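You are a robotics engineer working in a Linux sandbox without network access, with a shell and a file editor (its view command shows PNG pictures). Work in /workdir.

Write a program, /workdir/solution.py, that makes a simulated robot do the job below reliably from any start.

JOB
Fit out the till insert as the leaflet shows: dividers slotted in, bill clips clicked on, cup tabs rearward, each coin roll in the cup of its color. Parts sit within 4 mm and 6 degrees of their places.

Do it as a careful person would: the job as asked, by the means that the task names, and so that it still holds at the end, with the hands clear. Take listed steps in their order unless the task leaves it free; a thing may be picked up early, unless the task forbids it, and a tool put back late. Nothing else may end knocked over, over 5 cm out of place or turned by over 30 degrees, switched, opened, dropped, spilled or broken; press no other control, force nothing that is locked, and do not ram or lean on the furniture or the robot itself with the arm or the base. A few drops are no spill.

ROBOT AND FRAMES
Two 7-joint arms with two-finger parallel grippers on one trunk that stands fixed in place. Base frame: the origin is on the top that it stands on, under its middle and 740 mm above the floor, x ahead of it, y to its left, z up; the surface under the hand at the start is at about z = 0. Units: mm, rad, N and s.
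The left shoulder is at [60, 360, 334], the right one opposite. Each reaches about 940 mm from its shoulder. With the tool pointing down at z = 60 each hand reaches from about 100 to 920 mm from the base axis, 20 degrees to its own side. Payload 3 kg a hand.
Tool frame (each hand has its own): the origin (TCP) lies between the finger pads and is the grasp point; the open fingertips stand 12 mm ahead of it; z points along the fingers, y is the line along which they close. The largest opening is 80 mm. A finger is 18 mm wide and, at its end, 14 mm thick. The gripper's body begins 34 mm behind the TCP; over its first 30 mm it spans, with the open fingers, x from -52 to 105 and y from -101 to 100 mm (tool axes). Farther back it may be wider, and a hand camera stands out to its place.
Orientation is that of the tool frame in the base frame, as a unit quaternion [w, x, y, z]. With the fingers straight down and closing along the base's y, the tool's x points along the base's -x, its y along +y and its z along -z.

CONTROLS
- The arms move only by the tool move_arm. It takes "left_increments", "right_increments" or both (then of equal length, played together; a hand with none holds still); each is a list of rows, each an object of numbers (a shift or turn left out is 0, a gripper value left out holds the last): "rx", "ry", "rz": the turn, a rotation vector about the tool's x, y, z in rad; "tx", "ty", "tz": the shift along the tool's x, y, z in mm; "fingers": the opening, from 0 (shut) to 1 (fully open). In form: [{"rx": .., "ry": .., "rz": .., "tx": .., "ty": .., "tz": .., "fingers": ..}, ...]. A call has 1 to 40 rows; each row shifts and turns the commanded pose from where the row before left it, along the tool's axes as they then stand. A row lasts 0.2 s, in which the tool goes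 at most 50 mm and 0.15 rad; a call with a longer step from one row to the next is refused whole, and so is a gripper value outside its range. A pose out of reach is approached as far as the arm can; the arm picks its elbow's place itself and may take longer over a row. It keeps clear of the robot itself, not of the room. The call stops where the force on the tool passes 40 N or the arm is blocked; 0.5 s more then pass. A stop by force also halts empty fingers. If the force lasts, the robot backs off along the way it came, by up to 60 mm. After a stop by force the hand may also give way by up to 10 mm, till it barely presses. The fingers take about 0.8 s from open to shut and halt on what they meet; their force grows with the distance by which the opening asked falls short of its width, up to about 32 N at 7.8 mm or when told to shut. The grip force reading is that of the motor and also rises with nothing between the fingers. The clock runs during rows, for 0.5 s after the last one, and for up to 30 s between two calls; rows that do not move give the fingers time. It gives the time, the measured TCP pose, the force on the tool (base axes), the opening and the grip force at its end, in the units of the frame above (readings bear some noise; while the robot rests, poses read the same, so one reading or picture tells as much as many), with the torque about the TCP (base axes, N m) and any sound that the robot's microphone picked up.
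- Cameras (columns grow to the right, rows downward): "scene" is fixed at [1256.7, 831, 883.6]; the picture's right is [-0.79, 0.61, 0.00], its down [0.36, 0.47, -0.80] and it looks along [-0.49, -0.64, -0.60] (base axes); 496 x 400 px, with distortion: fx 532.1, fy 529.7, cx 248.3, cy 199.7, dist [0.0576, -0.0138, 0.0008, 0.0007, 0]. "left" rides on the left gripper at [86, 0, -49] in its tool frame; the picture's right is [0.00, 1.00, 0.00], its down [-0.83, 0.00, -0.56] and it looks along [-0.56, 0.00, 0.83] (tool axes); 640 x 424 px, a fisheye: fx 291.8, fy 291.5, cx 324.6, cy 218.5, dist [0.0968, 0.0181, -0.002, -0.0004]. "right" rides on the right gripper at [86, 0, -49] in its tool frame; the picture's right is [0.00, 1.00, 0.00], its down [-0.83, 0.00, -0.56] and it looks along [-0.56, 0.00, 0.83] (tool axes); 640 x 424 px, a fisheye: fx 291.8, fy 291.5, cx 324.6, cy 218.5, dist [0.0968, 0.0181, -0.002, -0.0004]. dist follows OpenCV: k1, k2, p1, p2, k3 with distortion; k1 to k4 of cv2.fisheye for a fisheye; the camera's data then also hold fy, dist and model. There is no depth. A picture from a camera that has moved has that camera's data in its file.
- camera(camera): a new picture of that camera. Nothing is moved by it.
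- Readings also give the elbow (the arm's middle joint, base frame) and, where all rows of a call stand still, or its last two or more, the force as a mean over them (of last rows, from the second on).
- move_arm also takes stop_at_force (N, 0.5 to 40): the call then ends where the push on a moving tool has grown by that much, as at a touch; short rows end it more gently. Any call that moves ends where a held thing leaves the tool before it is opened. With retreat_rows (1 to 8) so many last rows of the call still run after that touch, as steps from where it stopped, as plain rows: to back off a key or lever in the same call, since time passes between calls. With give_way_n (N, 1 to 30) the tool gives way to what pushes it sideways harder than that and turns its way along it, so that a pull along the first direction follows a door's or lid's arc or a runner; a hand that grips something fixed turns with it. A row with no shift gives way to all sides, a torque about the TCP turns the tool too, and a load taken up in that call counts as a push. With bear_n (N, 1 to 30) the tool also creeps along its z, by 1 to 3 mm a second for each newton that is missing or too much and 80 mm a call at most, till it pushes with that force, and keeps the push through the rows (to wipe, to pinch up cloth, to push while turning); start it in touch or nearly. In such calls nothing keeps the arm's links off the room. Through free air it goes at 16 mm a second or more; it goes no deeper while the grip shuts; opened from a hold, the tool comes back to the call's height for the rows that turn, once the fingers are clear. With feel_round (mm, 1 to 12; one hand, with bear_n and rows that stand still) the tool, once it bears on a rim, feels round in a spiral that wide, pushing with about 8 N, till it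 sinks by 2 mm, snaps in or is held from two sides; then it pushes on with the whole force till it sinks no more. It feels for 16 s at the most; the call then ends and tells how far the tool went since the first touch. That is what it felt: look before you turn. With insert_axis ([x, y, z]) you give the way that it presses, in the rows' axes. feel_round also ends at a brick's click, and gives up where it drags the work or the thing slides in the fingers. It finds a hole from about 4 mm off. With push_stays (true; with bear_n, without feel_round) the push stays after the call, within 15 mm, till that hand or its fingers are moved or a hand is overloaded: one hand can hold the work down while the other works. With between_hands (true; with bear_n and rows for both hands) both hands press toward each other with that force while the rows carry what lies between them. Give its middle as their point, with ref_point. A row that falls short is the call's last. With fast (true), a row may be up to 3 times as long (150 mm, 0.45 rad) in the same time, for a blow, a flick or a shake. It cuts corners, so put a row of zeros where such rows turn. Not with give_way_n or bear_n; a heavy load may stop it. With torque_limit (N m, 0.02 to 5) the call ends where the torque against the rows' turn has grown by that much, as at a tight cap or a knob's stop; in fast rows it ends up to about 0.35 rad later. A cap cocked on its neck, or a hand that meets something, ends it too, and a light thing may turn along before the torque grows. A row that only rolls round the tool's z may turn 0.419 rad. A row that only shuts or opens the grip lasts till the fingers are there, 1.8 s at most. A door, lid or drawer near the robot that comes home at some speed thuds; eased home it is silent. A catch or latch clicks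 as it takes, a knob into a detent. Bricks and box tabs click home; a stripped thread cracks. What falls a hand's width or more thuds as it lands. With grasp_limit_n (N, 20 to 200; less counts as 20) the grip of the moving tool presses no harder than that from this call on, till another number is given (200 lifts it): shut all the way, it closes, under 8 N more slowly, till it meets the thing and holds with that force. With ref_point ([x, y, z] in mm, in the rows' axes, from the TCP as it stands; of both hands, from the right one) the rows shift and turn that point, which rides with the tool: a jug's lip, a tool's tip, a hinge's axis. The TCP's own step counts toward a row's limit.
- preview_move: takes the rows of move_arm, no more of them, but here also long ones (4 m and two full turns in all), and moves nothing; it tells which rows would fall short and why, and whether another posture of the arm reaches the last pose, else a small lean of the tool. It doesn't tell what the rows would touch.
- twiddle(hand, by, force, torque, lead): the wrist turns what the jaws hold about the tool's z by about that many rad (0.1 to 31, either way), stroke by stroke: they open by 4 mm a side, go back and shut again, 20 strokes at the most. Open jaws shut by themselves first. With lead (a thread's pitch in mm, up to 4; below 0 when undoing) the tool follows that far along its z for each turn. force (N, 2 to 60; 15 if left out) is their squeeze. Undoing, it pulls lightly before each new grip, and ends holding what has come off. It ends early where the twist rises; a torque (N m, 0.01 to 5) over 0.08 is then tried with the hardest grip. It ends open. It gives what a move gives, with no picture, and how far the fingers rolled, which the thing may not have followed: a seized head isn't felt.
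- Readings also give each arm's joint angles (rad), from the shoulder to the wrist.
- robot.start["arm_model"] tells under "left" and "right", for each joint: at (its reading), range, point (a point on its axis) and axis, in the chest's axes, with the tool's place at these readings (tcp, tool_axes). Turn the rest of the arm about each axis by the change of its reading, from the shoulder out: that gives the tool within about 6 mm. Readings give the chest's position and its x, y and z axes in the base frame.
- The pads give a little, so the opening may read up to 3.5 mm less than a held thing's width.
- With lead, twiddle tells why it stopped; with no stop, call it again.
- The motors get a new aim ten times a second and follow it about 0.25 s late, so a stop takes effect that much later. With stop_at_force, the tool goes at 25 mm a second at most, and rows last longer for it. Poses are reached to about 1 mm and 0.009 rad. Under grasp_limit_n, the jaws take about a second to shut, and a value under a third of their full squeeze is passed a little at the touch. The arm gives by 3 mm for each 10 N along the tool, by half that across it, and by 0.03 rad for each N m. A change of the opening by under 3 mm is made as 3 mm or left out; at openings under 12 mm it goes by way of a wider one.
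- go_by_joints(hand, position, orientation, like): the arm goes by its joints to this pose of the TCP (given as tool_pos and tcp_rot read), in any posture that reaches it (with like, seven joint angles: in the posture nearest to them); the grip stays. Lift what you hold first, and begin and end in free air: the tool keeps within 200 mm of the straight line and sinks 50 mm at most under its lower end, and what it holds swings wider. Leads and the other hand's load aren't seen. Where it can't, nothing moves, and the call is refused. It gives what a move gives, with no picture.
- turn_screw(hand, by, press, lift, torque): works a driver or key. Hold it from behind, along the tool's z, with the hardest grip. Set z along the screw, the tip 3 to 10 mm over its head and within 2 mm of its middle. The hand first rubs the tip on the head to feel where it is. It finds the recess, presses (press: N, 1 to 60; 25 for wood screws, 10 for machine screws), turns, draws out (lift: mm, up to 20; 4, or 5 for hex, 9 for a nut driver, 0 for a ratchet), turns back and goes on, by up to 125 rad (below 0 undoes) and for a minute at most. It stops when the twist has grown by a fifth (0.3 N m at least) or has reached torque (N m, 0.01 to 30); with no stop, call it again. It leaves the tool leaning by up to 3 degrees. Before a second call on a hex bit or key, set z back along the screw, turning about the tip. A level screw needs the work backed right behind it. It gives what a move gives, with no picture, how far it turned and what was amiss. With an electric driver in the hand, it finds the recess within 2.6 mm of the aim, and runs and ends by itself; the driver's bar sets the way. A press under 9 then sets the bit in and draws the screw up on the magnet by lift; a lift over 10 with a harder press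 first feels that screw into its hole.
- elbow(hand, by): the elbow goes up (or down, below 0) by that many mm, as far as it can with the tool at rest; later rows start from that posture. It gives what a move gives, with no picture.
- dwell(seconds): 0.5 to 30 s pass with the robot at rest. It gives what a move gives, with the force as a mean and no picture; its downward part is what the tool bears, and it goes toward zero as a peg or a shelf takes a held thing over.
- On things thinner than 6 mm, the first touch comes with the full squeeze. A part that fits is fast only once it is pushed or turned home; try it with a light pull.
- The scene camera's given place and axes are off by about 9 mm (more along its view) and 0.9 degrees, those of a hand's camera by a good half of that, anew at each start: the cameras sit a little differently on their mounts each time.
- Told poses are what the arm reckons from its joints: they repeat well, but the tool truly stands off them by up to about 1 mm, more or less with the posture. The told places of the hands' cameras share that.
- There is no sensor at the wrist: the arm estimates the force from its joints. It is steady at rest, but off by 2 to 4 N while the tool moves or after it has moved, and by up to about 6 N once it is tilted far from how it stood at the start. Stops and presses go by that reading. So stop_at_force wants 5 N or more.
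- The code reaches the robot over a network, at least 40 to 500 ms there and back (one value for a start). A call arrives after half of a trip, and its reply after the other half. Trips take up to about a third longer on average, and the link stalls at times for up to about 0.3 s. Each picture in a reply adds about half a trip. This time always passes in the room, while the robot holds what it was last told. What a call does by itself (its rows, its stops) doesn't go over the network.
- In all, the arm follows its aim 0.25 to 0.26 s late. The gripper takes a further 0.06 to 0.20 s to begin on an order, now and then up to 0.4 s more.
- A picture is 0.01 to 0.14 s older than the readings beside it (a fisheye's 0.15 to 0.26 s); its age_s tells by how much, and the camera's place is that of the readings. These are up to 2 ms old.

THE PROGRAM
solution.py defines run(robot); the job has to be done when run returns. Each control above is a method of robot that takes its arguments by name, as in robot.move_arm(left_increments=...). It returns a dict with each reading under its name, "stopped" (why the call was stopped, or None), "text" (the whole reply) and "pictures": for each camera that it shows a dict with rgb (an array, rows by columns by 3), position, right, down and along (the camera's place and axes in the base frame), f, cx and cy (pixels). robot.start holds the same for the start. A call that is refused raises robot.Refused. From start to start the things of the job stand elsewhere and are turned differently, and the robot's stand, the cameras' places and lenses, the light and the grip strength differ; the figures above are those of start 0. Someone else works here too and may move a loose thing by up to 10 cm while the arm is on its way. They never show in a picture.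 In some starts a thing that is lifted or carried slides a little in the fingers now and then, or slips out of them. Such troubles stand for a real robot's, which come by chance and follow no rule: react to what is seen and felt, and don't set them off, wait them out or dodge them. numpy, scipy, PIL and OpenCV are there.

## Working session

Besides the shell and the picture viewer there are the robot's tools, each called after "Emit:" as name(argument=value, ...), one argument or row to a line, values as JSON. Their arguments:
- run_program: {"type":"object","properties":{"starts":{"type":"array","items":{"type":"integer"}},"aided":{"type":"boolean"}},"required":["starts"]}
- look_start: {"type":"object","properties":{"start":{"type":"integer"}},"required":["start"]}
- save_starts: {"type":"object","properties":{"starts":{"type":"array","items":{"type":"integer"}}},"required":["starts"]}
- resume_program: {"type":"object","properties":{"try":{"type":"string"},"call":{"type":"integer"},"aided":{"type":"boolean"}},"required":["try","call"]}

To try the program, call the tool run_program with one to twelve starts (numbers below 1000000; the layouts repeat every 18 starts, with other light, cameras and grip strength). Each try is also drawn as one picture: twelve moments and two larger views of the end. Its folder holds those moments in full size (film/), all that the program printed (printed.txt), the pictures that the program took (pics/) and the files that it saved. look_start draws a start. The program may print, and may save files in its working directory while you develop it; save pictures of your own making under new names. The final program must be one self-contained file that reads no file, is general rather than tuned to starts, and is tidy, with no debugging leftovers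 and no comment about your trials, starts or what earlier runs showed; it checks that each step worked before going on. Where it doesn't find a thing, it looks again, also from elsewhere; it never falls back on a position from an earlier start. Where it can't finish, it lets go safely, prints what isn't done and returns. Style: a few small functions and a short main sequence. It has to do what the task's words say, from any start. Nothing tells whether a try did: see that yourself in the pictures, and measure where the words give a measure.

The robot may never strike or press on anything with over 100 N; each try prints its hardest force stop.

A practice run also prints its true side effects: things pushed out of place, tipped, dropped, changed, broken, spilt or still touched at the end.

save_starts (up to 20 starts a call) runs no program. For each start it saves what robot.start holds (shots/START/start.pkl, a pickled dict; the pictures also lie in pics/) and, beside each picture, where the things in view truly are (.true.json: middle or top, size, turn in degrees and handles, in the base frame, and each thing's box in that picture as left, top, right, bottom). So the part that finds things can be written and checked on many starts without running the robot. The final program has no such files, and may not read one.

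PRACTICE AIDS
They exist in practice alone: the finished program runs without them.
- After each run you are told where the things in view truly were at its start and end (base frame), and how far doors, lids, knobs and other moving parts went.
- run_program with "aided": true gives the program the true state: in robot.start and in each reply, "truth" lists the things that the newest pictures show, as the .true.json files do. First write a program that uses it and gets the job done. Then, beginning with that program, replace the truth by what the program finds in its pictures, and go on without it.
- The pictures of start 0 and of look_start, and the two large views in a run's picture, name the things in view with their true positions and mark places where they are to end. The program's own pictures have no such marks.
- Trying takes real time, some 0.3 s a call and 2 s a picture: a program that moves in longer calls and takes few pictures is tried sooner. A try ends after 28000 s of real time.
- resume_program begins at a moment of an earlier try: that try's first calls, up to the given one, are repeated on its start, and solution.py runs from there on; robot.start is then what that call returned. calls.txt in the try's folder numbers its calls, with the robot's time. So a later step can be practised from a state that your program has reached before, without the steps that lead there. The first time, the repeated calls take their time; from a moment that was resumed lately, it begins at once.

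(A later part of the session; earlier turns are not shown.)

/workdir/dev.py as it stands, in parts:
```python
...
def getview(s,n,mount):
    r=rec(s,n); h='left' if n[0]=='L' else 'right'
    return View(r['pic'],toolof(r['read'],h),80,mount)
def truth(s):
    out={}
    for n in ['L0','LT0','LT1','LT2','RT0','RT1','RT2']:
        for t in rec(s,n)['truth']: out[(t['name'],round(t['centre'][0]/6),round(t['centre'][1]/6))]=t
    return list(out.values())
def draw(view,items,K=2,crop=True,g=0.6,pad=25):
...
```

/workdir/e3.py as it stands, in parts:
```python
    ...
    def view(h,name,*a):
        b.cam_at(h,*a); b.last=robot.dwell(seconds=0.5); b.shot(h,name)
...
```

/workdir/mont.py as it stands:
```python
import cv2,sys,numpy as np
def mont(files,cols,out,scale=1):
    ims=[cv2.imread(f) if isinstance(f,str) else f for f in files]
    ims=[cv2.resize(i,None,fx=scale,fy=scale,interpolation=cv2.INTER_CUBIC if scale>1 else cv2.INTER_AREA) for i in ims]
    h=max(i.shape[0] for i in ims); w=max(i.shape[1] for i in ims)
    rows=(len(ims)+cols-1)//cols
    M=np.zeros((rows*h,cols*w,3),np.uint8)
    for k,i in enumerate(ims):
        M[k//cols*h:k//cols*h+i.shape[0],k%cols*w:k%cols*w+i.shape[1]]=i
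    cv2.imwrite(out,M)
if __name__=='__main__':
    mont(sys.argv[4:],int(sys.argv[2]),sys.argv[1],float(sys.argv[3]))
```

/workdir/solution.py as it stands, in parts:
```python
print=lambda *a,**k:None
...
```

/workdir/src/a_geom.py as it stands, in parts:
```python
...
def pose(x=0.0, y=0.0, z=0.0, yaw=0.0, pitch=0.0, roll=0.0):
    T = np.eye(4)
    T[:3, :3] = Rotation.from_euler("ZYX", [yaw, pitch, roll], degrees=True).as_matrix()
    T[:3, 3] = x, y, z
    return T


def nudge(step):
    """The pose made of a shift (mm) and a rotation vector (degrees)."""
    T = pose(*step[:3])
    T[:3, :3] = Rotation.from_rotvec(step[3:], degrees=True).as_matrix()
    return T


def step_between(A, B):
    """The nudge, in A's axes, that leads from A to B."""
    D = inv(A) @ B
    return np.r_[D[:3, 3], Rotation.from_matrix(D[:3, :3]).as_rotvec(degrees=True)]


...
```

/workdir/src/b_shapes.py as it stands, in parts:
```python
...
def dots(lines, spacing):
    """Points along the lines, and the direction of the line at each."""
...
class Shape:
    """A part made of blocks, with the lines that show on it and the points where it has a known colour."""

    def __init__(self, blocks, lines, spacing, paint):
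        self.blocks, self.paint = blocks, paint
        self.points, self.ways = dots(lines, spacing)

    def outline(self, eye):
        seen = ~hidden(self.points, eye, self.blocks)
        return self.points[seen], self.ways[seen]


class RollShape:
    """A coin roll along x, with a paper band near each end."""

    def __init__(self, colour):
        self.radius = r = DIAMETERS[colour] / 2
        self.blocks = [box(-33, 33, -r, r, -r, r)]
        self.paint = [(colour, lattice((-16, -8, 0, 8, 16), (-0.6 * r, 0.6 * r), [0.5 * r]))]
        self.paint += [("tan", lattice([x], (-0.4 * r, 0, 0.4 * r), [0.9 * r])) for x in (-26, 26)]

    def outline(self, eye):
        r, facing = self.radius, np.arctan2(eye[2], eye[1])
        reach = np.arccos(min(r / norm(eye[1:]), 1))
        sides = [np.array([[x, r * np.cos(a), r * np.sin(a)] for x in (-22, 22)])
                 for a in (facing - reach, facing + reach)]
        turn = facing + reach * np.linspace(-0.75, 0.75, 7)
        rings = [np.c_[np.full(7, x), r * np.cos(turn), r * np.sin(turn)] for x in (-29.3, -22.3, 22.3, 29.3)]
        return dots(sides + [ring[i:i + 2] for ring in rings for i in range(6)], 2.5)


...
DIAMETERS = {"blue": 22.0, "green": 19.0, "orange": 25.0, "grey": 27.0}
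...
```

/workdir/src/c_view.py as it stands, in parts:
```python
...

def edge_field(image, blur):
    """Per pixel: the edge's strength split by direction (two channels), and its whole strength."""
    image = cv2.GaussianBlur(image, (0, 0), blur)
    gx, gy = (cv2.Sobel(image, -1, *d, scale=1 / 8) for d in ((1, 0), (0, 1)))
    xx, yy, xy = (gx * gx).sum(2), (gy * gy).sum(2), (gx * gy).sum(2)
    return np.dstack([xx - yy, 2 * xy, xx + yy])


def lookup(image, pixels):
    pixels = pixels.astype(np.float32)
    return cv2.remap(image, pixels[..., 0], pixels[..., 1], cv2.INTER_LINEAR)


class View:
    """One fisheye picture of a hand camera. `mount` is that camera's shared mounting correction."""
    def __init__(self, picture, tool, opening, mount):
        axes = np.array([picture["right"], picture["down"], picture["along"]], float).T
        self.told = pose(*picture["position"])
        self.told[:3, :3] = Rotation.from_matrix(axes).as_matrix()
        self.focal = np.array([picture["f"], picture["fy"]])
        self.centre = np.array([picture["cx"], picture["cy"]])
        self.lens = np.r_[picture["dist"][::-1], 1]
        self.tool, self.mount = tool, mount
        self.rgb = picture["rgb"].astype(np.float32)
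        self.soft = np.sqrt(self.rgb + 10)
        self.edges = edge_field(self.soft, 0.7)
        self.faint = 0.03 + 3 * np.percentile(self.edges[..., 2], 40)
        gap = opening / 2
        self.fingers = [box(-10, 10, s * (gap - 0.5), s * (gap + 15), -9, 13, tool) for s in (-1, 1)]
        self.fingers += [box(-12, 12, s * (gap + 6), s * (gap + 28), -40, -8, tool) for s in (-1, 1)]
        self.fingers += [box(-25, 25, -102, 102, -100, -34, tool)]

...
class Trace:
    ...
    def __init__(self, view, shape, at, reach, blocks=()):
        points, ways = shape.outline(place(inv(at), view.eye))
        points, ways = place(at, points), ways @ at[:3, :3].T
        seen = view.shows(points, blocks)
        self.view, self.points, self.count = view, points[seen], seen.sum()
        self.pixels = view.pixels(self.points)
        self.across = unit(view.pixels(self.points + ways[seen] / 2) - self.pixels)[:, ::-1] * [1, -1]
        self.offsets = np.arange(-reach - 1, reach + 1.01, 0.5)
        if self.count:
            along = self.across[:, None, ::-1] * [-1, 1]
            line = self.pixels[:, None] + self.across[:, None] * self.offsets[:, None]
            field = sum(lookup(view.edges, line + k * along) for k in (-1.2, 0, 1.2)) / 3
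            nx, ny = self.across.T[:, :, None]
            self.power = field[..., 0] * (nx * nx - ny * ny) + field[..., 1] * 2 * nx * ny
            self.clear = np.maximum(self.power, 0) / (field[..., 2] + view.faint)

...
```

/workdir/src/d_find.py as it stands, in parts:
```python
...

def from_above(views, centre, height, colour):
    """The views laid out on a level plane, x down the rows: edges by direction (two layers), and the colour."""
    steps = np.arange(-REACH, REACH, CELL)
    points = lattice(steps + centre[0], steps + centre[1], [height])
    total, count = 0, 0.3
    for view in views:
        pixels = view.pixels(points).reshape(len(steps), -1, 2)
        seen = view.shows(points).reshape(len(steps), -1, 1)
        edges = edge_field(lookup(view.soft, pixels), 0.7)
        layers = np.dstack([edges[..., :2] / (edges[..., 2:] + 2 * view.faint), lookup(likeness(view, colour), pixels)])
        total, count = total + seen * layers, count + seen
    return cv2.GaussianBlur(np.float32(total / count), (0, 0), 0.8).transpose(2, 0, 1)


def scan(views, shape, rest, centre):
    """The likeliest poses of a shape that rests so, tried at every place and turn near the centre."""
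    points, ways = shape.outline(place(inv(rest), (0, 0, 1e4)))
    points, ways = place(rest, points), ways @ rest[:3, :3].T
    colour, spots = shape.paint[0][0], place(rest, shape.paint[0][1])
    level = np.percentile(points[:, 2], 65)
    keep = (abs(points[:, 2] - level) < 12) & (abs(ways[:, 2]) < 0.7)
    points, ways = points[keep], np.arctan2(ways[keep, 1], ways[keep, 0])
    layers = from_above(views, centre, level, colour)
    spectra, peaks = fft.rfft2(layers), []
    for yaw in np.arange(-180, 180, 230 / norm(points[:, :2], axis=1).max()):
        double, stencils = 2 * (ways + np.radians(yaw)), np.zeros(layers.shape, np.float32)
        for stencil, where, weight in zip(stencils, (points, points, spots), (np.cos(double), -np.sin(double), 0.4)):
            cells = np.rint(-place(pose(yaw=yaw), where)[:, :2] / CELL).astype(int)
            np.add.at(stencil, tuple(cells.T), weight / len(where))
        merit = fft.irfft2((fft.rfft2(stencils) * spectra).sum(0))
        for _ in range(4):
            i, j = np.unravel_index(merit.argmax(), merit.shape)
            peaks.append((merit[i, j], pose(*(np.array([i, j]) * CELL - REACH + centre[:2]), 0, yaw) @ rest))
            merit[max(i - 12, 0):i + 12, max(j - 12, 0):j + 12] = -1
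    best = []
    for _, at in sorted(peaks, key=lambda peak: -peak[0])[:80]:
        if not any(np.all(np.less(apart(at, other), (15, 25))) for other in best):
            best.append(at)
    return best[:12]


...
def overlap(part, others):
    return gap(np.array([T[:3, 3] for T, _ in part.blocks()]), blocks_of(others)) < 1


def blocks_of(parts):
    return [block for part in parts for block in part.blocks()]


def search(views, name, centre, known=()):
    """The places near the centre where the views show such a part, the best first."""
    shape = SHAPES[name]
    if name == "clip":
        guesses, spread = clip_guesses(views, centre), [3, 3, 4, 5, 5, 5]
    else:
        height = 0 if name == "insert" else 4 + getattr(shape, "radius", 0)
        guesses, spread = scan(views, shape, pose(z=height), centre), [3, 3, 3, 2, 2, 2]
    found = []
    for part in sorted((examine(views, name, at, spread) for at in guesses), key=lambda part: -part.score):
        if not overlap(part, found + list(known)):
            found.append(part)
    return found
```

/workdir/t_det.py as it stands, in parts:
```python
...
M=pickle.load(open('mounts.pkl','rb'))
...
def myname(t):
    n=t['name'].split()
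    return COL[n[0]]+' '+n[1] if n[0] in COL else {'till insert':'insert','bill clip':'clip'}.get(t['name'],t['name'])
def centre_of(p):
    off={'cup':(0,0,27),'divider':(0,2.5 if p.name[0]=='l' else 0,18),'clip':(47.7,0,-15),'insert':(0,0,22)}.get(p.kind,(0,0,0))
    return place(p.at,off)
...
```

```bash
cd /workdir && python3 - <<'EOF'
s=open('src/d_find.py').read()
s=s.replace('''        guesses, spread = scan(views, shape, pose(z=height), centre), [3, 3, 3, 2, 2, 2]''','''        guesses, spread = scan(views, shape, pose(z=height), centre), [3, 3, 3] + [200 / shape.size] * 3''')
s=s.replace("230 / norm(points[:, :2], axis=1).max()","200 / shape.size")
s=s.replace("blocks_of(others)) < 1","blocks_of(others)) < 3")
open('src/d_find.py','w').write(s)
s=open('src/b_shapes.py').read()
s=s.replace('''        self.points, self.ways = dots(lines, spacing)
''','''        self.points, self.ways = dots(lines, spacing)
        self.size = norm(self.points[:, :2], axis=1).max()
''')
s=s.replace('''        self.radius = r = DIAMETERS[colour] / 2
''','''        self.radius = r = DIAMETERS[colour] / 2
        self.size = 33
''')
open('src/b_shapes.py','w').write(s)
EOF
cat > t_v.py <<'EOF'
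from t_det import *
ims=[]
for s,name in eval(sys.argv[1]):
    T=[t for t in truth(s) if myname(t)==name]; h='L' if T[0]['centre'][1]>50 else 'R'
    V=[getview(s,h+'T%d'%k,M[s,h][0]) for k in range(3)]; c=np.array([540,330 if h=='L' else -290])
    F=search(V,name,c); print(s,name,[(round(p.score,2),centre_of(p).round()) for p in F[:4]],[t['centre'] for t in T])
    for v in V: ims.append(draw(v,[(p.shape,p.at) for p in F[:len(T)]],K=int(sys.argv[2]),g=.8,pad=50))
mont(ims,3,'v/a.png')
EOF
python3 t_v.py "[(31,'grey roll'),(23,'grey roll'),(24,'grey roll')]" 5
```

```text
31 grey roll [(np.float64(0.46), array([ 687., -250.,   16.])), (np.float64(0.14), array([ 479., -347.,   19.])), (np.float64(0.12), array([ 478., -327.,   18.])), (np.float64(0.12), array([642., -93.,  18.]))] [[699.0, -249.0, 14.0]]
23 grey roll [(np.float64(0.44), array([ 601., -152.,   16.])), (np.float64(0.26), array([ 584., -284.,   18.])), (np.float64(0.16), array([ 471., -152.,   17.])), (np.float64(0.16), array([ 317., -133.,   18.]))] [[600.0, -148.0, 18.0]]
24 grey roll [(0.57, array([ 565., -200.,   17.])), (np.float64(0.13), array([ 441., -300.,   16.])), (np.float64(0.12), array([ 462., -268.,   19.])), (np.float64(0.12), array([ 436., -259.,   18.]))] [[564.0, -199.0, 18.0]]
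```

View /workdir/v/a.png

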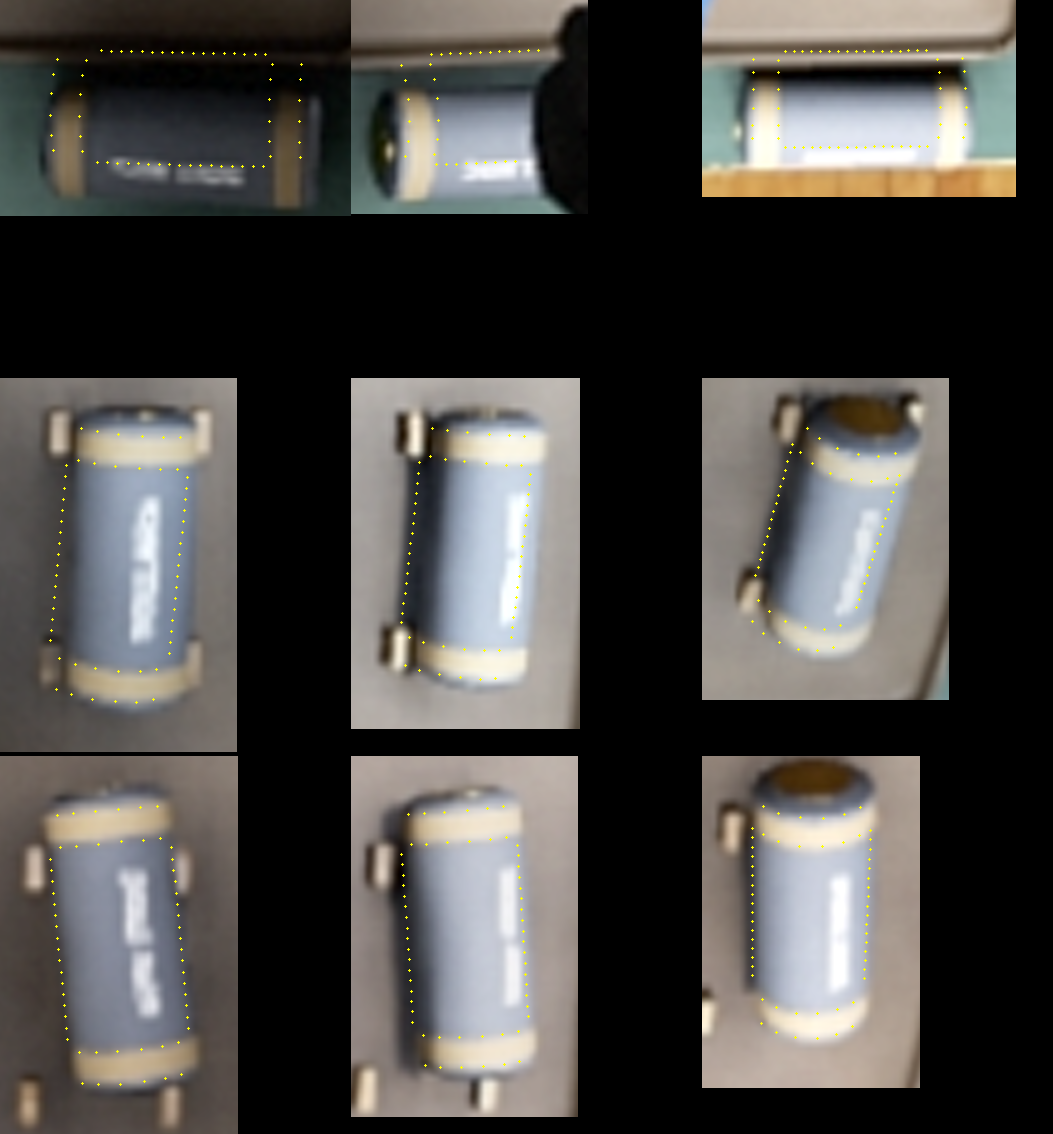

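```bash
cd /workdir && python3 - <<'EOF'
s=open('src/c_view.py').read()
s=s.replace('''def edge_field(image, blur):
    """Per pixel: the edge's strength split by direction (two channels), and its whole strength."""
    image = cv2.GaussianBlur(image, (0, 0), blur)
    gx, gy = (cv2.Sobel(image, -1, *d, scale=1 / 8) for d in ((1, 0), (0, 1)))
    xx, yy, xy = (gx * gx).sum(2), (gy * gy).sum(2), (gx * gy).sum(2)
    return np.dstack([xx - yy, 2 * xy, xx + yy])
''','''def edge_field(image):
    """Per pixel: the edge's strength split by direction (two layers), and its whole strength plus the grain's."""
    image = cv2.GaussianBlur(image, (0, 0), 0.7)
    gx, gy = (cv2.Sobel(image, -1, *d, scale=1 / 8) for d in ((1, 0), (0, 1)))
    xx, yy, xy = (gx * gx).sum(2), (gy * gy).sum(2), (gx * gy).sum(2)
    return np.dstack([xx - yy, 2 * xy, xx + yy + 0.03 + 3 * np.percentile(xx + yy, 40)])
''')
s=s.replace('''        self.soft = np.sqrt(self.rgb + 10)
        self.edges = edge_field(self.soft, 0.7)
        self.faint = 0.03 + 3 * np.percentile(self.edges[..., 2], 40)
''','''        logs = np.log(cv2.GaussianBlur(self.rgb, (0, 0), 0.8) + 12)
        self.images = {"light": np.sqrt(self.rgb + 10), "tint": 14 * (logs - logs.mean(2, keepdims=True))}
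        self.edges = {cue: edge_field(image) for cue, image in self.images.items()}
''')
s=s.replace("lookup(view.edges, line","lookup(view.edges[shape.cue], line").replace("(field[..., 2] + view.faint)","(field[..., 2] + 1e-9)")
open('src/c_view.py','w').write(s)
s=open('src/b_shapes.py').read()
s=s.replace('''    """A part made of blocks, with the lines that show on it and the points where it has a known colour."""
''','''    """A part made of blocks, with the lines that show on it and the points where it has a known colour."""
    cue = "light"
''').replace('''    """A coin roll along x, with a paper band near each end."""
''','''    """A coin roll along x, with a paper band near each end. Being round, it is outlined by tint, not by shade."""
    cue, size = "tint", 33
''').replace("        self.size = 33\n","")
open('src/b_shapes.py','w').write(s)
s=open('src/d_find.py').read()
s=s.replace("def from_above(views, centre, height, colour):","def from_above(views, centre, height, cue, colour):").replace("edge_field(lookup(view.soft, pixels), 0.7)","edge_field(lookup(view.images[cue], pixels))").replace("edges[..., :2] / (edges[..., 2:] + 2 * view.faint)","edges[..., :2] / edges[..., 2:]").replace("from_above(views, centre, level, colour)","from_above(views, centre, level, shape.cue, colour)")
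open('src/d_find.py','w').write(s)
EOF
cat > sumdet.py <<'EOF'
import re,collections,sys
D=collections.defaultdict(list)
for l in sys.stdin:
    p=l.strip().split('|'); name=' '.join(p[0].split()[1:3])
    s1=float(p[1].split()[0]); s2=float(p[2].split()[0]) if len(p)>2 else 0
    bad='FALSE' in p[1]
    if not bad:
        m=re.search(r'\[(.*)\] y(\S+) t(\d+)/(\d+)',p[1]); d=[float(x) for x in m.group(1).split()]
        bad=max(map(abs,d))>3.3 or abs(float(m.group(2)))>2 or abs(int(m.group(3))-int(m.group(4)))>4
    D[name].append((s1,s2))
    if bad or s1-s2<.15: print(l.strip())
for k,v in D.items(): print(k,'true min %.2f'%min(a for a,b in v),'false max %.2f'%max(b for a,b in v))
EOF
python3 t_det.py "blue roll,green roll,orange roll,grey roll" | python3 sumdet.py;  python3 t_v.py "[(31,'grey roll'),(23,'grey roll'),(24,'grey roll')]" 5
```

```text
24 grey roll     1.4s  | 0.66 [ 0.2 -0.7  0.6] y0 t1/14 | 0.14 FALSE[ 447. -202.]
26 grey roll     1.4s  | 0.66 [ 0.8 -0.6  1.8] y0 t0/5 | 0.19 FALSE[ 472. -151.]
31 grey roll     1.4s  | 0.61 [-3.  -0.1  3.6] y3 t1/0 | 0.33 FALSE[ 520. -214.]
blue roll true min 0.58 false max 0.15
green roll true min 0.69 false max 0.26
orange roll true min 0.68 false max 0.36
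grey roll true min 0.51 false max 0.34
31 grey roll [(np.float64(0.61), array([ 696., -249.,   18.])), (np.float64(0.33), array([ 520., -214.,   16.])), (np.float64(0.13), array([ 492., -335.,   18.])), (np.float64(0.07), array([ 449., -324.,   17.]))] [[699.0, -249.0, 14.0]]
23 grey roll [(np.float64(0.64), array([ 600., -149.,   19.])), (np.float64(0.27), array([ 461., -284.,   21.])), (np.float64(0.24), array([ 588., -284.,   20.])), (np.float64(0.15), array([ 472., -152.,   17.]))] [[600.0, -148.0, 18.0]]
24 grey roll [(0.66, array([ 564., -200.,   19.])), (np.float64(0.14), array([ 447., -202.,   15.])), (np.float64(0.12), array([ 441., -303.,   19.])), (np.float64(0.11), array([ 438., -257.,   21.]))] [[564.0, -199.0, 18.0]]
```

View /workdir/v/a.png

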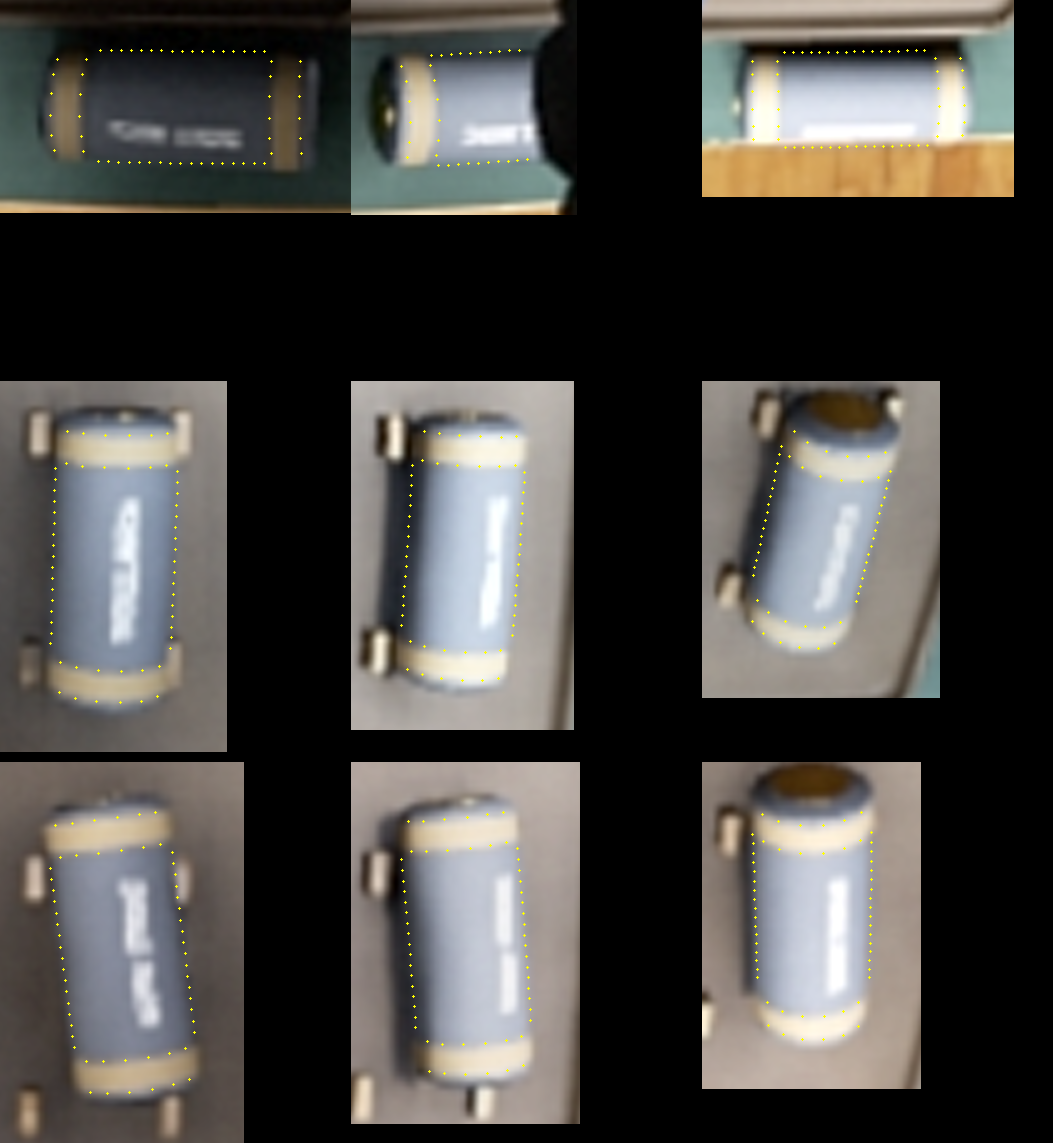

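```bash
cd /workdir
cat > src/e_arm.py <<'EOF'
# ---------------------------------------------------------------- arms

DOWN = pose(pitch=180)
CAMERA = pose(86, 0, -49, pitch=-34.2)
CRUISE = 135.0


class Arm:
    """One arm. It keeps the pose last commanded (`aim`) and how far its wrist is wound (`yaw`)."""

    def __init__(self, robot, side):
        self.robot, self.side, self.sign = robot, side, 1 if side == "left" else -1
        self.mount, self.yaw, self.heard = np.eye(4), 0.0, ""
        self.read(robot.start)
        self.aim = self.tool

    def read(self, reply):
        self.tool = pose(*reply[f"{self.side}_tool_pos"])
        self.tool[:3, :3] = Rotation.from_quat(np.roll(reply[f"{self.side}_tcp_rot"], -1)).as_matrix()
        self.opening, self.force = reply[f"{self.side}_grip_width"], np.array(reply[f"{self.side}_wrist_force"])
        self.yaw = self.winding(self.tool, self.yaw)

    def winding(self, tool, near=None):
        """The tool's turn about the vertical, counted from `near` or from the middle of the wrist's range."""
        near = -55 * self.sign if near is None else near
        _, _, z, w = Rotation.from_matrix((tool @ DOWN)[:3, :3]).as_quat()
        return (np.degrees(2 * np.arctan2(z, w)) - near + 180) % 360 - 180 + near

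    def rows(self, targets, pace, unwind=False):
        """Rows through the targets; with `unwind`, the wrist turns the way that stays in its range."""
        def numbers(tool, near):
            yaw = self.winding(tool, near)
            return np.r_[tool[:3, 3], yaw, step_between(pose(yaw=yaw), tool @ DOWN)[3:]]

        rows, now, start = [], self.aim, numbers(self.aim, self.yaw)
        for target in targets:
            end = numbers(target, None if unwind and target is not targets[0] else start[3])
            turn = abs(end[3] - start[3]) + norm(end[4:] - start[4:])
            for between in np.linspace(start, end, 2 + int(max(norm(end[:3] - start[:3]) / pace, turn / 8)))[1:]:
                then = pose(*between[:4]) @ nudge(np.r_[0, 0, 0, between[4:]]) @ DOWN
                step = step_between(now, then) * np.repeat([1, np.pi / 180], 3)
                rows.append(dict(zip(("tx", "ty", "tz", "rx", "ry", "rz"), step.tolist())))
                now = then
            rows.append({"tx": 0.0})
            start = end
        return rows, start[3]

    def play(self, rows, **options):
        """Run rows; says whether they ran to their end."""
        for first in range(0, len(rows), 40):
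            reply = self.robot.move_arm(**{f"{self.side}_increments": rows[first:first + 40]}, **options)
            self.yaw += sum(np.degrees(-row.get("rz", 0)) for row in rows[first:first + 40]) * (not reply["stopped"])
            self.read(reply)
            self.heard += reply["text"]
            if reply["stopped"]:
                self.aim = self.tool
                return False
        return True

    def move(self, *targets, pace=40, unwind=False, **options):
        """Go through the poses; says whether nothing stopped the arm."""
        rows, _ = self.rows(targets, pace, unwind)
        self.aim = targets[-1]
        return self.play(rows, **options)

    def grip(self, opening):
        self.play([{"fingers": float(np.clip(opening / 80, 0, 1))}])

    def look(self):
        self.read(self.robot.dwell(seconds=0.5))
        return View(self.robot.camera(camera=self.side)["pictures"][self.side], self.tool, self.opening, self.mount)


EOF
cat > build.sh <<'EOF'
#!/bin/bash
cd /workdir; cat src/[a-z]_*.py "$@" > solution.py; python3 -m py_compile solution.py && wc -l solution.py
EOF
chmod +x build.sh
cat > x1.py <<'EOF'
np.set_printoptions(suppress=True,precision=2,linewidth=160)
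def run(robot):
    L,R=Arm(robot,'left'),Arm(robot,'right')
    print({k:v['range'] for k,v in enumerate(robot.start['arm_model']['left']['joints'])} if 'joints' in robot.start['arm_model']['left'] else robot.start['arm_model']['left'])
    def rep(a,tag):
        r=robot.dwell(seconds=.5); e0=step_between(a.aim,a.tool); a.read(r)
        print(tag,'e',np.round(norm(e0[:3]),1),step_between(a.aim,a.tool).round(1),'yaw %.0f'%a.yaw,np.round(r[a.side+'_joint angles'],1),np.round(r[a.side+'_elbow']),'F',a.force.round(),'t',r['time'])
    L.move(pose(450,450,300)@DOWN)
    R.move(pose(450,-400,140)@DOWN); rep(R,'R')
    rows,_=R.rows([pose(450,-400,140,-120)@DOWN],40)
    p=robot.preview_move(right_increments=rows); print({k:v for k,v in p.items() if k!='pictures'})
    for x,y in ((450,-400),(620,-200),(560,100)):
        for yaws in ((0,-90,-125),(0,90,180,235)):
            for yaw in yaws:
                ok=R.move(pose(x,y,140,yaw)@DOWN)
                if yaw not in (0,90): rep(R,f'R {x} {y} {yaw} {ok}')
            R.move(pose(x,y,140,90 if yaw>0 else 0)@DOWN)
    print(robot.move_arm(right_increments=[{'tx':1}])['pictures'].keys())
    # handover
    for case,fy in (('far',180),('near',0)):
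        R.move(pose(520,-300,200,90)@DOWN); L.move(pose(520,300,200,-90)@DOWN)
        clip=pose(520 if fy else 600,40,170,roll=45)@pose(yaw=180-fy)
        take=clip@pose(0,0,6,180)@DOWN
        s=1 if fy else -1
        give=clip@STRIP@pose(62,0,0,roll=-90*s)@pose(0,0,9,180)@DOWN
        print(case,give[:3,2],take[:3,2],L.winding(give),R.winding(take))
        ok=L.move(L.aim,give,unwind=True); rep(L,f'give {ok}')
        L.grip(3); R.grip(34)
        ok=R.move(R.aim,take@pose(z=-70),unwind=True); rep(R,f'pre {ok}'); R.look()
        ok=R.move(take,pace=10); rep(R,f'take {ok}'); R.look(); L.look(); robot.camera(camera='scene')
        print(R.heard[-700:])
        ok=L.move(give@pose(z=-60),pace=20); rep(L,f'back {ok}')
EOF
./build.sh x1.py
```

```text
625 solution.py
```

Emit:
run_program(
  starts=[20],
)

```text
start 20: the program ran to its end; ended at 185 s after 82 calls; force stops 0; side effects: none; picture: runs/007_start20/film.png
truly, at the start (base frame, mm): till insert middle [543.0, 69.0, 22.0], turned 90.0 degrees; long divider middle [447.0, 350.0, 22.0], turned 90.0 degrees; short divider middle [605.0, 239.0, 22.0], turned -180.0 degrees; short divider middle [605.0, 279.0, 22.0], turned -180.0 degrees; nickel cup middle [578.0, -213.0, 31.0], turned 104.0 degrees; nickel roll middle [470.0, -148.0, 15.0], turned 90.0 degrees; dime cup middle [582.0, -311.0, 31.0], turned 66.0 degrees; dime roll middle [524.0, 451.0, 13.0], turned 90.0 degrees; quarter cup middle [465.0, -325.0, 31.0], turned 92.0 degrees; quarter roll middle [521.0, 342.0, 16.0], turned 130.0 degrees; dollar cup middle [465.0, -237.0, 31.0], turned 95.0 degrees; dollar roll middle [600.0, -148.0, 18.0], turned 90.0 degrees; bill clip middle [640.0, 337.0, 27.0],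 turned 90.0 degrees; bill clip middle [640.0, 395.0, 27.0], turned 90.0 degrees; bill clip middle [639.0, 453.0, 27.0], turned 90.0 degrees; divider tray middle [564.0, 351.0, 17.0], turned 90.0 degrees
truly, at the end (base frame, mm): till insert middle [543.0, 69.0, 22.0], turned 90.0 degrees; long divider middle [447.0, 350.0, 22.0], turned 90.0 degrees; short divider middle [605.0, 239.0, 22.0], turned -180.0 degrees; short divider middle [605.0, 279.0, 22.0], turned -180.0 degrees; nickel cup middle [578.0, -213.0, 31.0], turned 104.0 degrees; nickel roll middle [470.0, -148.0, 15.0], turned 90.0 degrees; dime cup middle [582.0, -311.0, 31.0], turned 66.0 degrees; dime roll middle [524.0, 451.0, 13.0], turned 90.0 degrees; quarter cup middle [465.0, -325.0, 31.0], turned 92.0 degrees; quarter roll middle [521.0, 342.0, 16.0], turned 130.0 degrees; dollar cup middle [465.0, -237.0, 31.0], turned 95.0 degrees; dollar roll middle [600.0, -148.0, 18.0], turned 90.0 degrees; bill clip middle [640.0, 337.0, 27.0], turned 90.0 degrees; bill clip middle [640.0, 395.0, 27.0], turned 90.0 degrees; bill clip middle [639.0, 453.0, 27.0], turned 90.0 degrees; divider tray middle [564.0, 351.0, 17.0], turned 90.0 degrees
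.7 -3.4] [251. 318. 596.] F [-0.  0.  2.] t 122.8
pre True e 28.2 [27.7  4.5 -4.  -0.3 -9.2 -9. ] yaw 193 [ 0.2  0.3  0.2  2.1  1.   0.9 -3.6] [ 212. -306.  618.] F [ 1. -2.  0.] t 132.9
take True e 17.3 [15.5  5.8 -5.  -0.3 -9.2 -9. ] yaw 193 [ 0.1  0.4  0.5  2.1  1.   0.7 -3.6] [ 250. -300.  593.] F [ 0. -1.  2.] t 139.2
0.91, 0.162, -0.066]
left_wrist_force: [0.1, 0.1, 2.8]
left_torque: [0.08, 0.18, -0.01]
left_grip_width: 3.6
left_grip_force: 0.0
left_joint angles: [0.072, 0.394, 0.344, 2.121, 1.134, 0.658, -3.355]
left_elbow: [251.2, 318.0, 596.0]
right_tool_pos: [535.5, 28.2, 173.7]
right_tcp_rot: [-0.378, 0.919, 0.103, -0.044]
right_wrist_force: [-0.2, -1.4, 1.5]
right_torque: [0.08, -0.28, 0.12]
right_grip_width: 33.6
right_grip_force: 0.1
right_joint angles: [0.115, 0.417, 0.469, 2.086, 0.997, 0.681, -3.639]
right_elbow: [250.0, -300.1, 593.1]
right joints allow a turn about the tool's z of: [5.76, 0.0]
chest position: [-0.0, -0.1, 334.1]
chest axes: [[1.0, 0.0, 0.0], [0.0, 1.0, 0.0], [0.0, 0.0, 1.0]]
back True e 0.7 [ 0.2  0.5 -0.2  0.1  0.1 -0. ] yaw -160 [ 0.   0.3  0.3  2.2  1.1  0.8 -3.3] [219. 333. 618.] F [-0.  2.  1.] t 147.1
near [ 0.   -0.71 -0.71] [ 0.    0.71 -0.71] -20.100000000000023 -2.842170943040401e-14
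give True e 0.9 [-0.   0.9 -0.3  0.  -0.  -0.3] yaw -20 [ 0.1  0.3  0.4  2.3  1.3  0.6 -1. ] [219. 317. 616.] F [2. 3. 2.] t 161.6
pre True e 28.1 [-25.6   7.4   8.8   0.4   9.7  -9. ] yaw 13 [ 0.4  0.5  0.   1.8  1.   1.  -0.4] [ 258. -276.  580.] F [-0. -3.  1.] t 170.2
take True e 17.6 [-13.7   6.7   8.5  -0.1   9.6  -9. ] yaw 13 [ 0.5  0.6  0.   1.8  1.   0.9 -0.5] [ 274. -249.  555.] F [ 1. -3.  1.] t 176.4
.159, 0.91, -0.377]
left_wrist_force: [2.0, 2.9, 2.0]
left_torque: [-0.08, 0.34, -0.1]
left_grip_width: 3.6
left_grip_force: 0.1
left_joint angles: [0.075, 0.284, 0.382, 2.283, 1.26, 0.632, -0.998]
left_elbow: [218.9, 317.0, 615.9]
right_tool_pos: [613.7, 46.7, 172.9]
right_tcp_rot: [-0.047, -0.105, 0.917, 0.381]
right_wrist_force: [0.5, -2.7, 1.1]
right_torque: [0.15, -0.29, 0.11]
right_grip_width: 33.6
right_grip_force: 0.1
right_joint angles: [0.471, 0.574, 0.03, 1.765, 1.049, 0.892, -0.464]
right_elbow: [274.1, -249.1, 554.9]
right joints allow a turn about the tool's z of: [2.618, -4.363]
chest position: [-0.0, -0.1, 334.1]
chest axes: [[1.0, 0.0, 0.0], [0.0, 1.0, 0.0], [0.0, 0.0, 1.0]]
back True e 1.0 [-0.8  0.4 -0.1  0.  -0.  -0.3] yaw -20 [ 0.   0.1  0.3  2.3  1.2  0.8 -0.9] [181. 331. 636.] F [ 2. -0.  2.] t 184.3
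```

```bash
cd /workdir && head -c 5500 runs/007_start20/printed.txt | cut -c1-900; ls runs/007_start20/pics
```

```text
{'at': [-0.15272, -0.14259, 0.00611, 2.45795, 0.00017, 0.82572, -0.14783], 'range': [[-2.86234, 2.86234], [-1.72788, 1.72788], [-2.86234, 2.86234], [0.10472, 3.03687], [-2.86234, 2.86234], [-0.57596, 3.12414], [-3.64774, 2.07694]], 'point': [[60.0, 360.0, 0.0], [60.0, 360.0, 0.0], [15.6, 353.2, 312.8], [96.4, 365.1, 324.6], [431.0, 414.7, 125.0], [431.0, 414.7, 125.0], [518.1, 427.6, 18.0]], 'axis': [[0.0, 0.0, -1.0], [-0.1521, 0.9884, 0.0], [0.1404, 0.0216, -0.9899], [-0.1461, 0.9893, 0.0009], [-0.7274, -0.108, 0.6777], [-0.1463, 0.9892, 0.0007], [-0.0004, -0.0008, 1.0]], 'slides': [False, False, False, False, False, False, False], 'tcp': [518.2, 427.7, -82.0], 'tool_axes': [[-1.0, 0.001, -0.0003], [0.001, 1.0, 0.0008], [0.0004, 0.0008, -1.0]]}
R e 1.4 [ 0.7  1.3 -0.3  0.   0.   0. ] yaw 0 [ 0.1 -0.1 -0.2  2.8 -0.   0.5 -0.1] [ 118. -372.  655.] F [-0.  1. -1.] t 6.3
{'stopped': None, 'text': 'every row is in reach', 'every row is in reach': ''}
R 450 -400 -90 True e 1.3 [ 1.  -0.6  0.3  0.2  0.  -0.1] yaw -90 [ 0.  -0.1 -0.1  2.8 -0.   0.5  1.5] [ 119. -369.  655.] F [-2. -0.  0.] t 12.9
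R 450 -400 -125 True e 1.1 [ 0.5 -1.   0.3  0.1 -0.1 -0. ] yaw -125 [-0.  -0.1 -0.1  2.8 -0.   0.5  2.1] [ 120. -368.  655.] F [-2. -1.  0.] t 16.4
R 450 -400 180 True e 1.6 [-0.8 -1.3  0.3  0.  -0.1  0.2] yaw 180 [ 0.3 -0.1 -0.4  2.8 -0.1  0.5 -3.2] [ 119. -375.  655.] F [-1. -1.  0.] t 30.5
R 450 -400 235 True e 1.3 [ 0.4 -1.1  0.2  0.  -0.3  0.2] yaw 235 [ 1.3 -0.4 -1.5  2.7 -0.8  0.6 -3.6] [ 100. -505.  624.] F [-1. -0.  0.] t 34.6
R 620 -200 -90 True e 1.6 [ 0.8 -0.4  1.2  0.2  0.  -0.1] yaw -90 [ 1.3  0.8 -1.1  2.   0.9  0.9  1.3] [ 193. -140.  536.] F [-1. -0.  1.] t 48.0
R 620 -200 -125 True e 1.9 [ 0.7 -1.2  1.1  0.2 -0.2 -0.1] yaw -125 [ 1.4  0.8 -1.2  2.   1.   1.   1.9] [ 188. -123.  520.] F [-1.  0. -0.] t 51.5
R 620 -200 180 True e 2.0 [-0.8 -0.8  1.6 -0.2 -0.2  0.2] yaw 180 [ 0.6  0.4 -0.3  2.1  0.2  0.7 -3. ] [ 235. -272.  595.] F [-0.  0. -0.] t 65.6
R 620 -200 235 True e 1.9 [ 0.6 -1.1  1.6  0.2 -0.3 -0. ] yaw 235 [-0.1  0.4  0.4  2.1 -0.3  0.7 -3.6] [ 259. -353.  593.] F [-2. -1. -0.] t 69.5
R 560 100 -90 True e 2.8 [ 1.4 -0.9  2.2  0.3  0.  -0.3] yaw -90 [ 1.2  0.7 -0.5  1.7  0.4  0.9  2.1] [ 196. -136.  529.] F [-1. -0.  1.] t 82.9
R 560 100 -125 True e 4.3 [  0.4  -1.5   1.7   0.2  -0.2 -13.2] yaw -112 [ 1.7  1.5 -1.5  1.6  1.5  1.5  2.1] [101. -37. 354.] F [-2. -2.  1.] t 86.1
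R 560 100 180 True e 2.0 [ -0.8  -1.    1.7  -0.1  -0.1 -13. ] yaw 193 [ 1.7  1.2 -1.3  1.6  1.2  1.3 -3.2] [113. -50. 422.] F [-1. -1.  1.] t 100.1
R 560 100 235 True e 1.8 [  0.3  -1.    1.8   0.2  -0.2 -13.1] yaw 248 [ 0.9  0.6 -0.1  1.7  0.1  0.8 -3.6] [ 234. -177.  541.] F [-1. -1.  1.] t 104.0
dict_keys([])
far [-0.   -0.71 -0.71] [-0.    0.71 -0.71] -159.89999999999998 180.0
give True e 0.6 [ 0.6  0.5 -0.1  0.1  0.1 -0. ] yaw -160 [ 0.1  0.4  0.3  2.1  1.1  0.7 -3.4] [251. 318. 596.] F [-0.  0.  2.] t 122.8
pre True e 28.2 [27.7  4.5 -4.  -0.3 -9.2 -9. ] yaw 193 [ 0.2  0.3  0.2  2.1  1.   0.9 -3.6] [ 212. -306.  618.] F [ 1. -2.  0.] t 132.9
take True e 17.3 [15.5  5.8 -5.  -0.3 -9.2 -9. ] yaw 193 [ 0.1  0.4  0.5  2.1  1.   0.7 -3.6] [ 250. -300.  593.] F [ 0. -1.  2.] t 139.2
0.91, 0.162, -0.066]
left_wrist_force: [0.1, 0.1, 2.8]
left_torque: [0.08, 0.18, -0.01]
left_grip_width: 3.6
left_grip_force: 0.0
left_joint angles: [0.072, 0.394, 0.344, 2.121, 1.134, 0.658, -3.355]
left_elbow: [251.2, 318.0, 596.0]
right_tool_pos: [535.5, 28.2, 173.7]
right_tcp_rot: [-0.378, 0.919, 0.103, -0.044]
right_wrist_force: [-0.2, -1.4, 1.5]
right_torque: [0.08, -0.28, 0.12]
right_grip_width: 33.6
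right_grip_force: 0.1
right_joint angles: [0.115, 0.417, 0.469, 2.086, 0.997, 0.681, -3.639]
right_elbow: [250.0, -300.1, 593.1]
right joints allow a turn about the tool's z of: [5.76, 0.0]
chest position: [-0.0, -0.1, 334.1]
chest axes: [[1.0, 0.0, 0.0], [0.0, 1.0, 0.0], [0.0, 0.0, 1.0]]
back True e 0.7 [ 0.2  0.5 -0.2  0.1  0.1 -0. ] yaw -160 [ 0.   0.3  0.3  2.2  1.1  0.8 -3.3] [219. 333. 618.] F [-0.  2.  1.] t 147.1
near [ 0.   -0.71 -0.71] [ 0.    0.71 -0.71] -20.100000000000023 -2.842170943040401e-14
give True e 0.9 [-0.   0.9 -0.3  0.  -0.  -0.3] yaw -20 [ 0.1  0.3  0.4  2.3  1.3  0.6 -1. ] [219. 317. 616.] F [2. 3. 2.] t 161.6
pre True e 28.1 [-25.6   7.4   8.8   0.4   9.7  -9. ] yaw 13 [ 0.4  0.5  0.   1.8  1.   1.  -0.4] [ 258. -276.  580.] F [-0. -3.  1.] t 170.2
take True e 17.6 [-13.7   6.7   8.5  -0.1   9.6  -9. ] yaw 13 [ 0.5  0.6  0.   1.8  1.   0.9 -0.5] [ 274. -249.  555.] F [ 1. -3.  1.] t 176.4
.159, 0.91, -0.377]
left_wrist_force: [2.0, 2.9, 2.0]
left_torque: [-0.08, 0.34, -0.1]
left_grip_width: 3.6
left_grip_force: 0.1
left_joint angles: [0.075, 0.284, 0.382, 2.283, 1.26, 0.632, -0.998]
left_elbow: [218.9, 317.0, 615.9]
right_tool_pos: [613.7, 46.7, 172.9]
right_tcp_rot: [-0.047, -0.105, 0.917, 0.381]
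right_wrist_force: [0.5, -2.7, 1.1]
right_torque: [0.15, -0.29, 0.11]
right_grip_width: 33.6
right_grip_force: 0.1
right_joint angles: [0.471, 0.574, 0.03, 1.765, 1.049, 0.892, -0.464]
right_elbow: [274.1, -249.1, 554.9]
right joints allow a turn about the tool's z of: [2.618, -4.363]
chest position: [-0.0, -0.1, 334.1]
chest axes: [[1.0, 0.0, 0.0], [0.0, 1.0, 0.0], [0.0, 0.0, 1.0]]
back True e 1.0 [-0.8  0.4 -0.1  0.  -0.  -0.3] yaw -20 [ 0.   0.1  0.3  2.3  1.2  0.8 -0.9] [181. 331. 636.] F [ 2. -0.  2.] t 184.3
000_left.json
000_left.png
000_right.json
000_right.png
000_scene.json
000_scene.png
073_right.json
073_right.png
078_right.json
078_right.png
080_left.json
080_left.png
081_scene.json
081_scene.png
096_right.json
096_right.png
101_right.json
101_right.png
103_left.json
103_left.png
104_scene.json
104_scene.png
```

```bash
cd /workdir && P=runs/007_start20/pics; python3 mont.py v/a.png 3 1 $P/073_right.png $P/078_right.png $P/080_left.png $P/081_scene.png $P/101_right.png $P/104_scene.png; grep -n "short\|reach" runs/007_start20/calls.txt | head; sed -n 28,34p runs/007_start20/calls.txt | cut -c1-300
```

```text
28 68.1 s move_arm
29 69.5 s dwell
30 74.4 s move_arm
31 77.9 s move_arm
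32 81.5 s move_arm
33 82.9 s dwell
34 84.6 s move_arm
```

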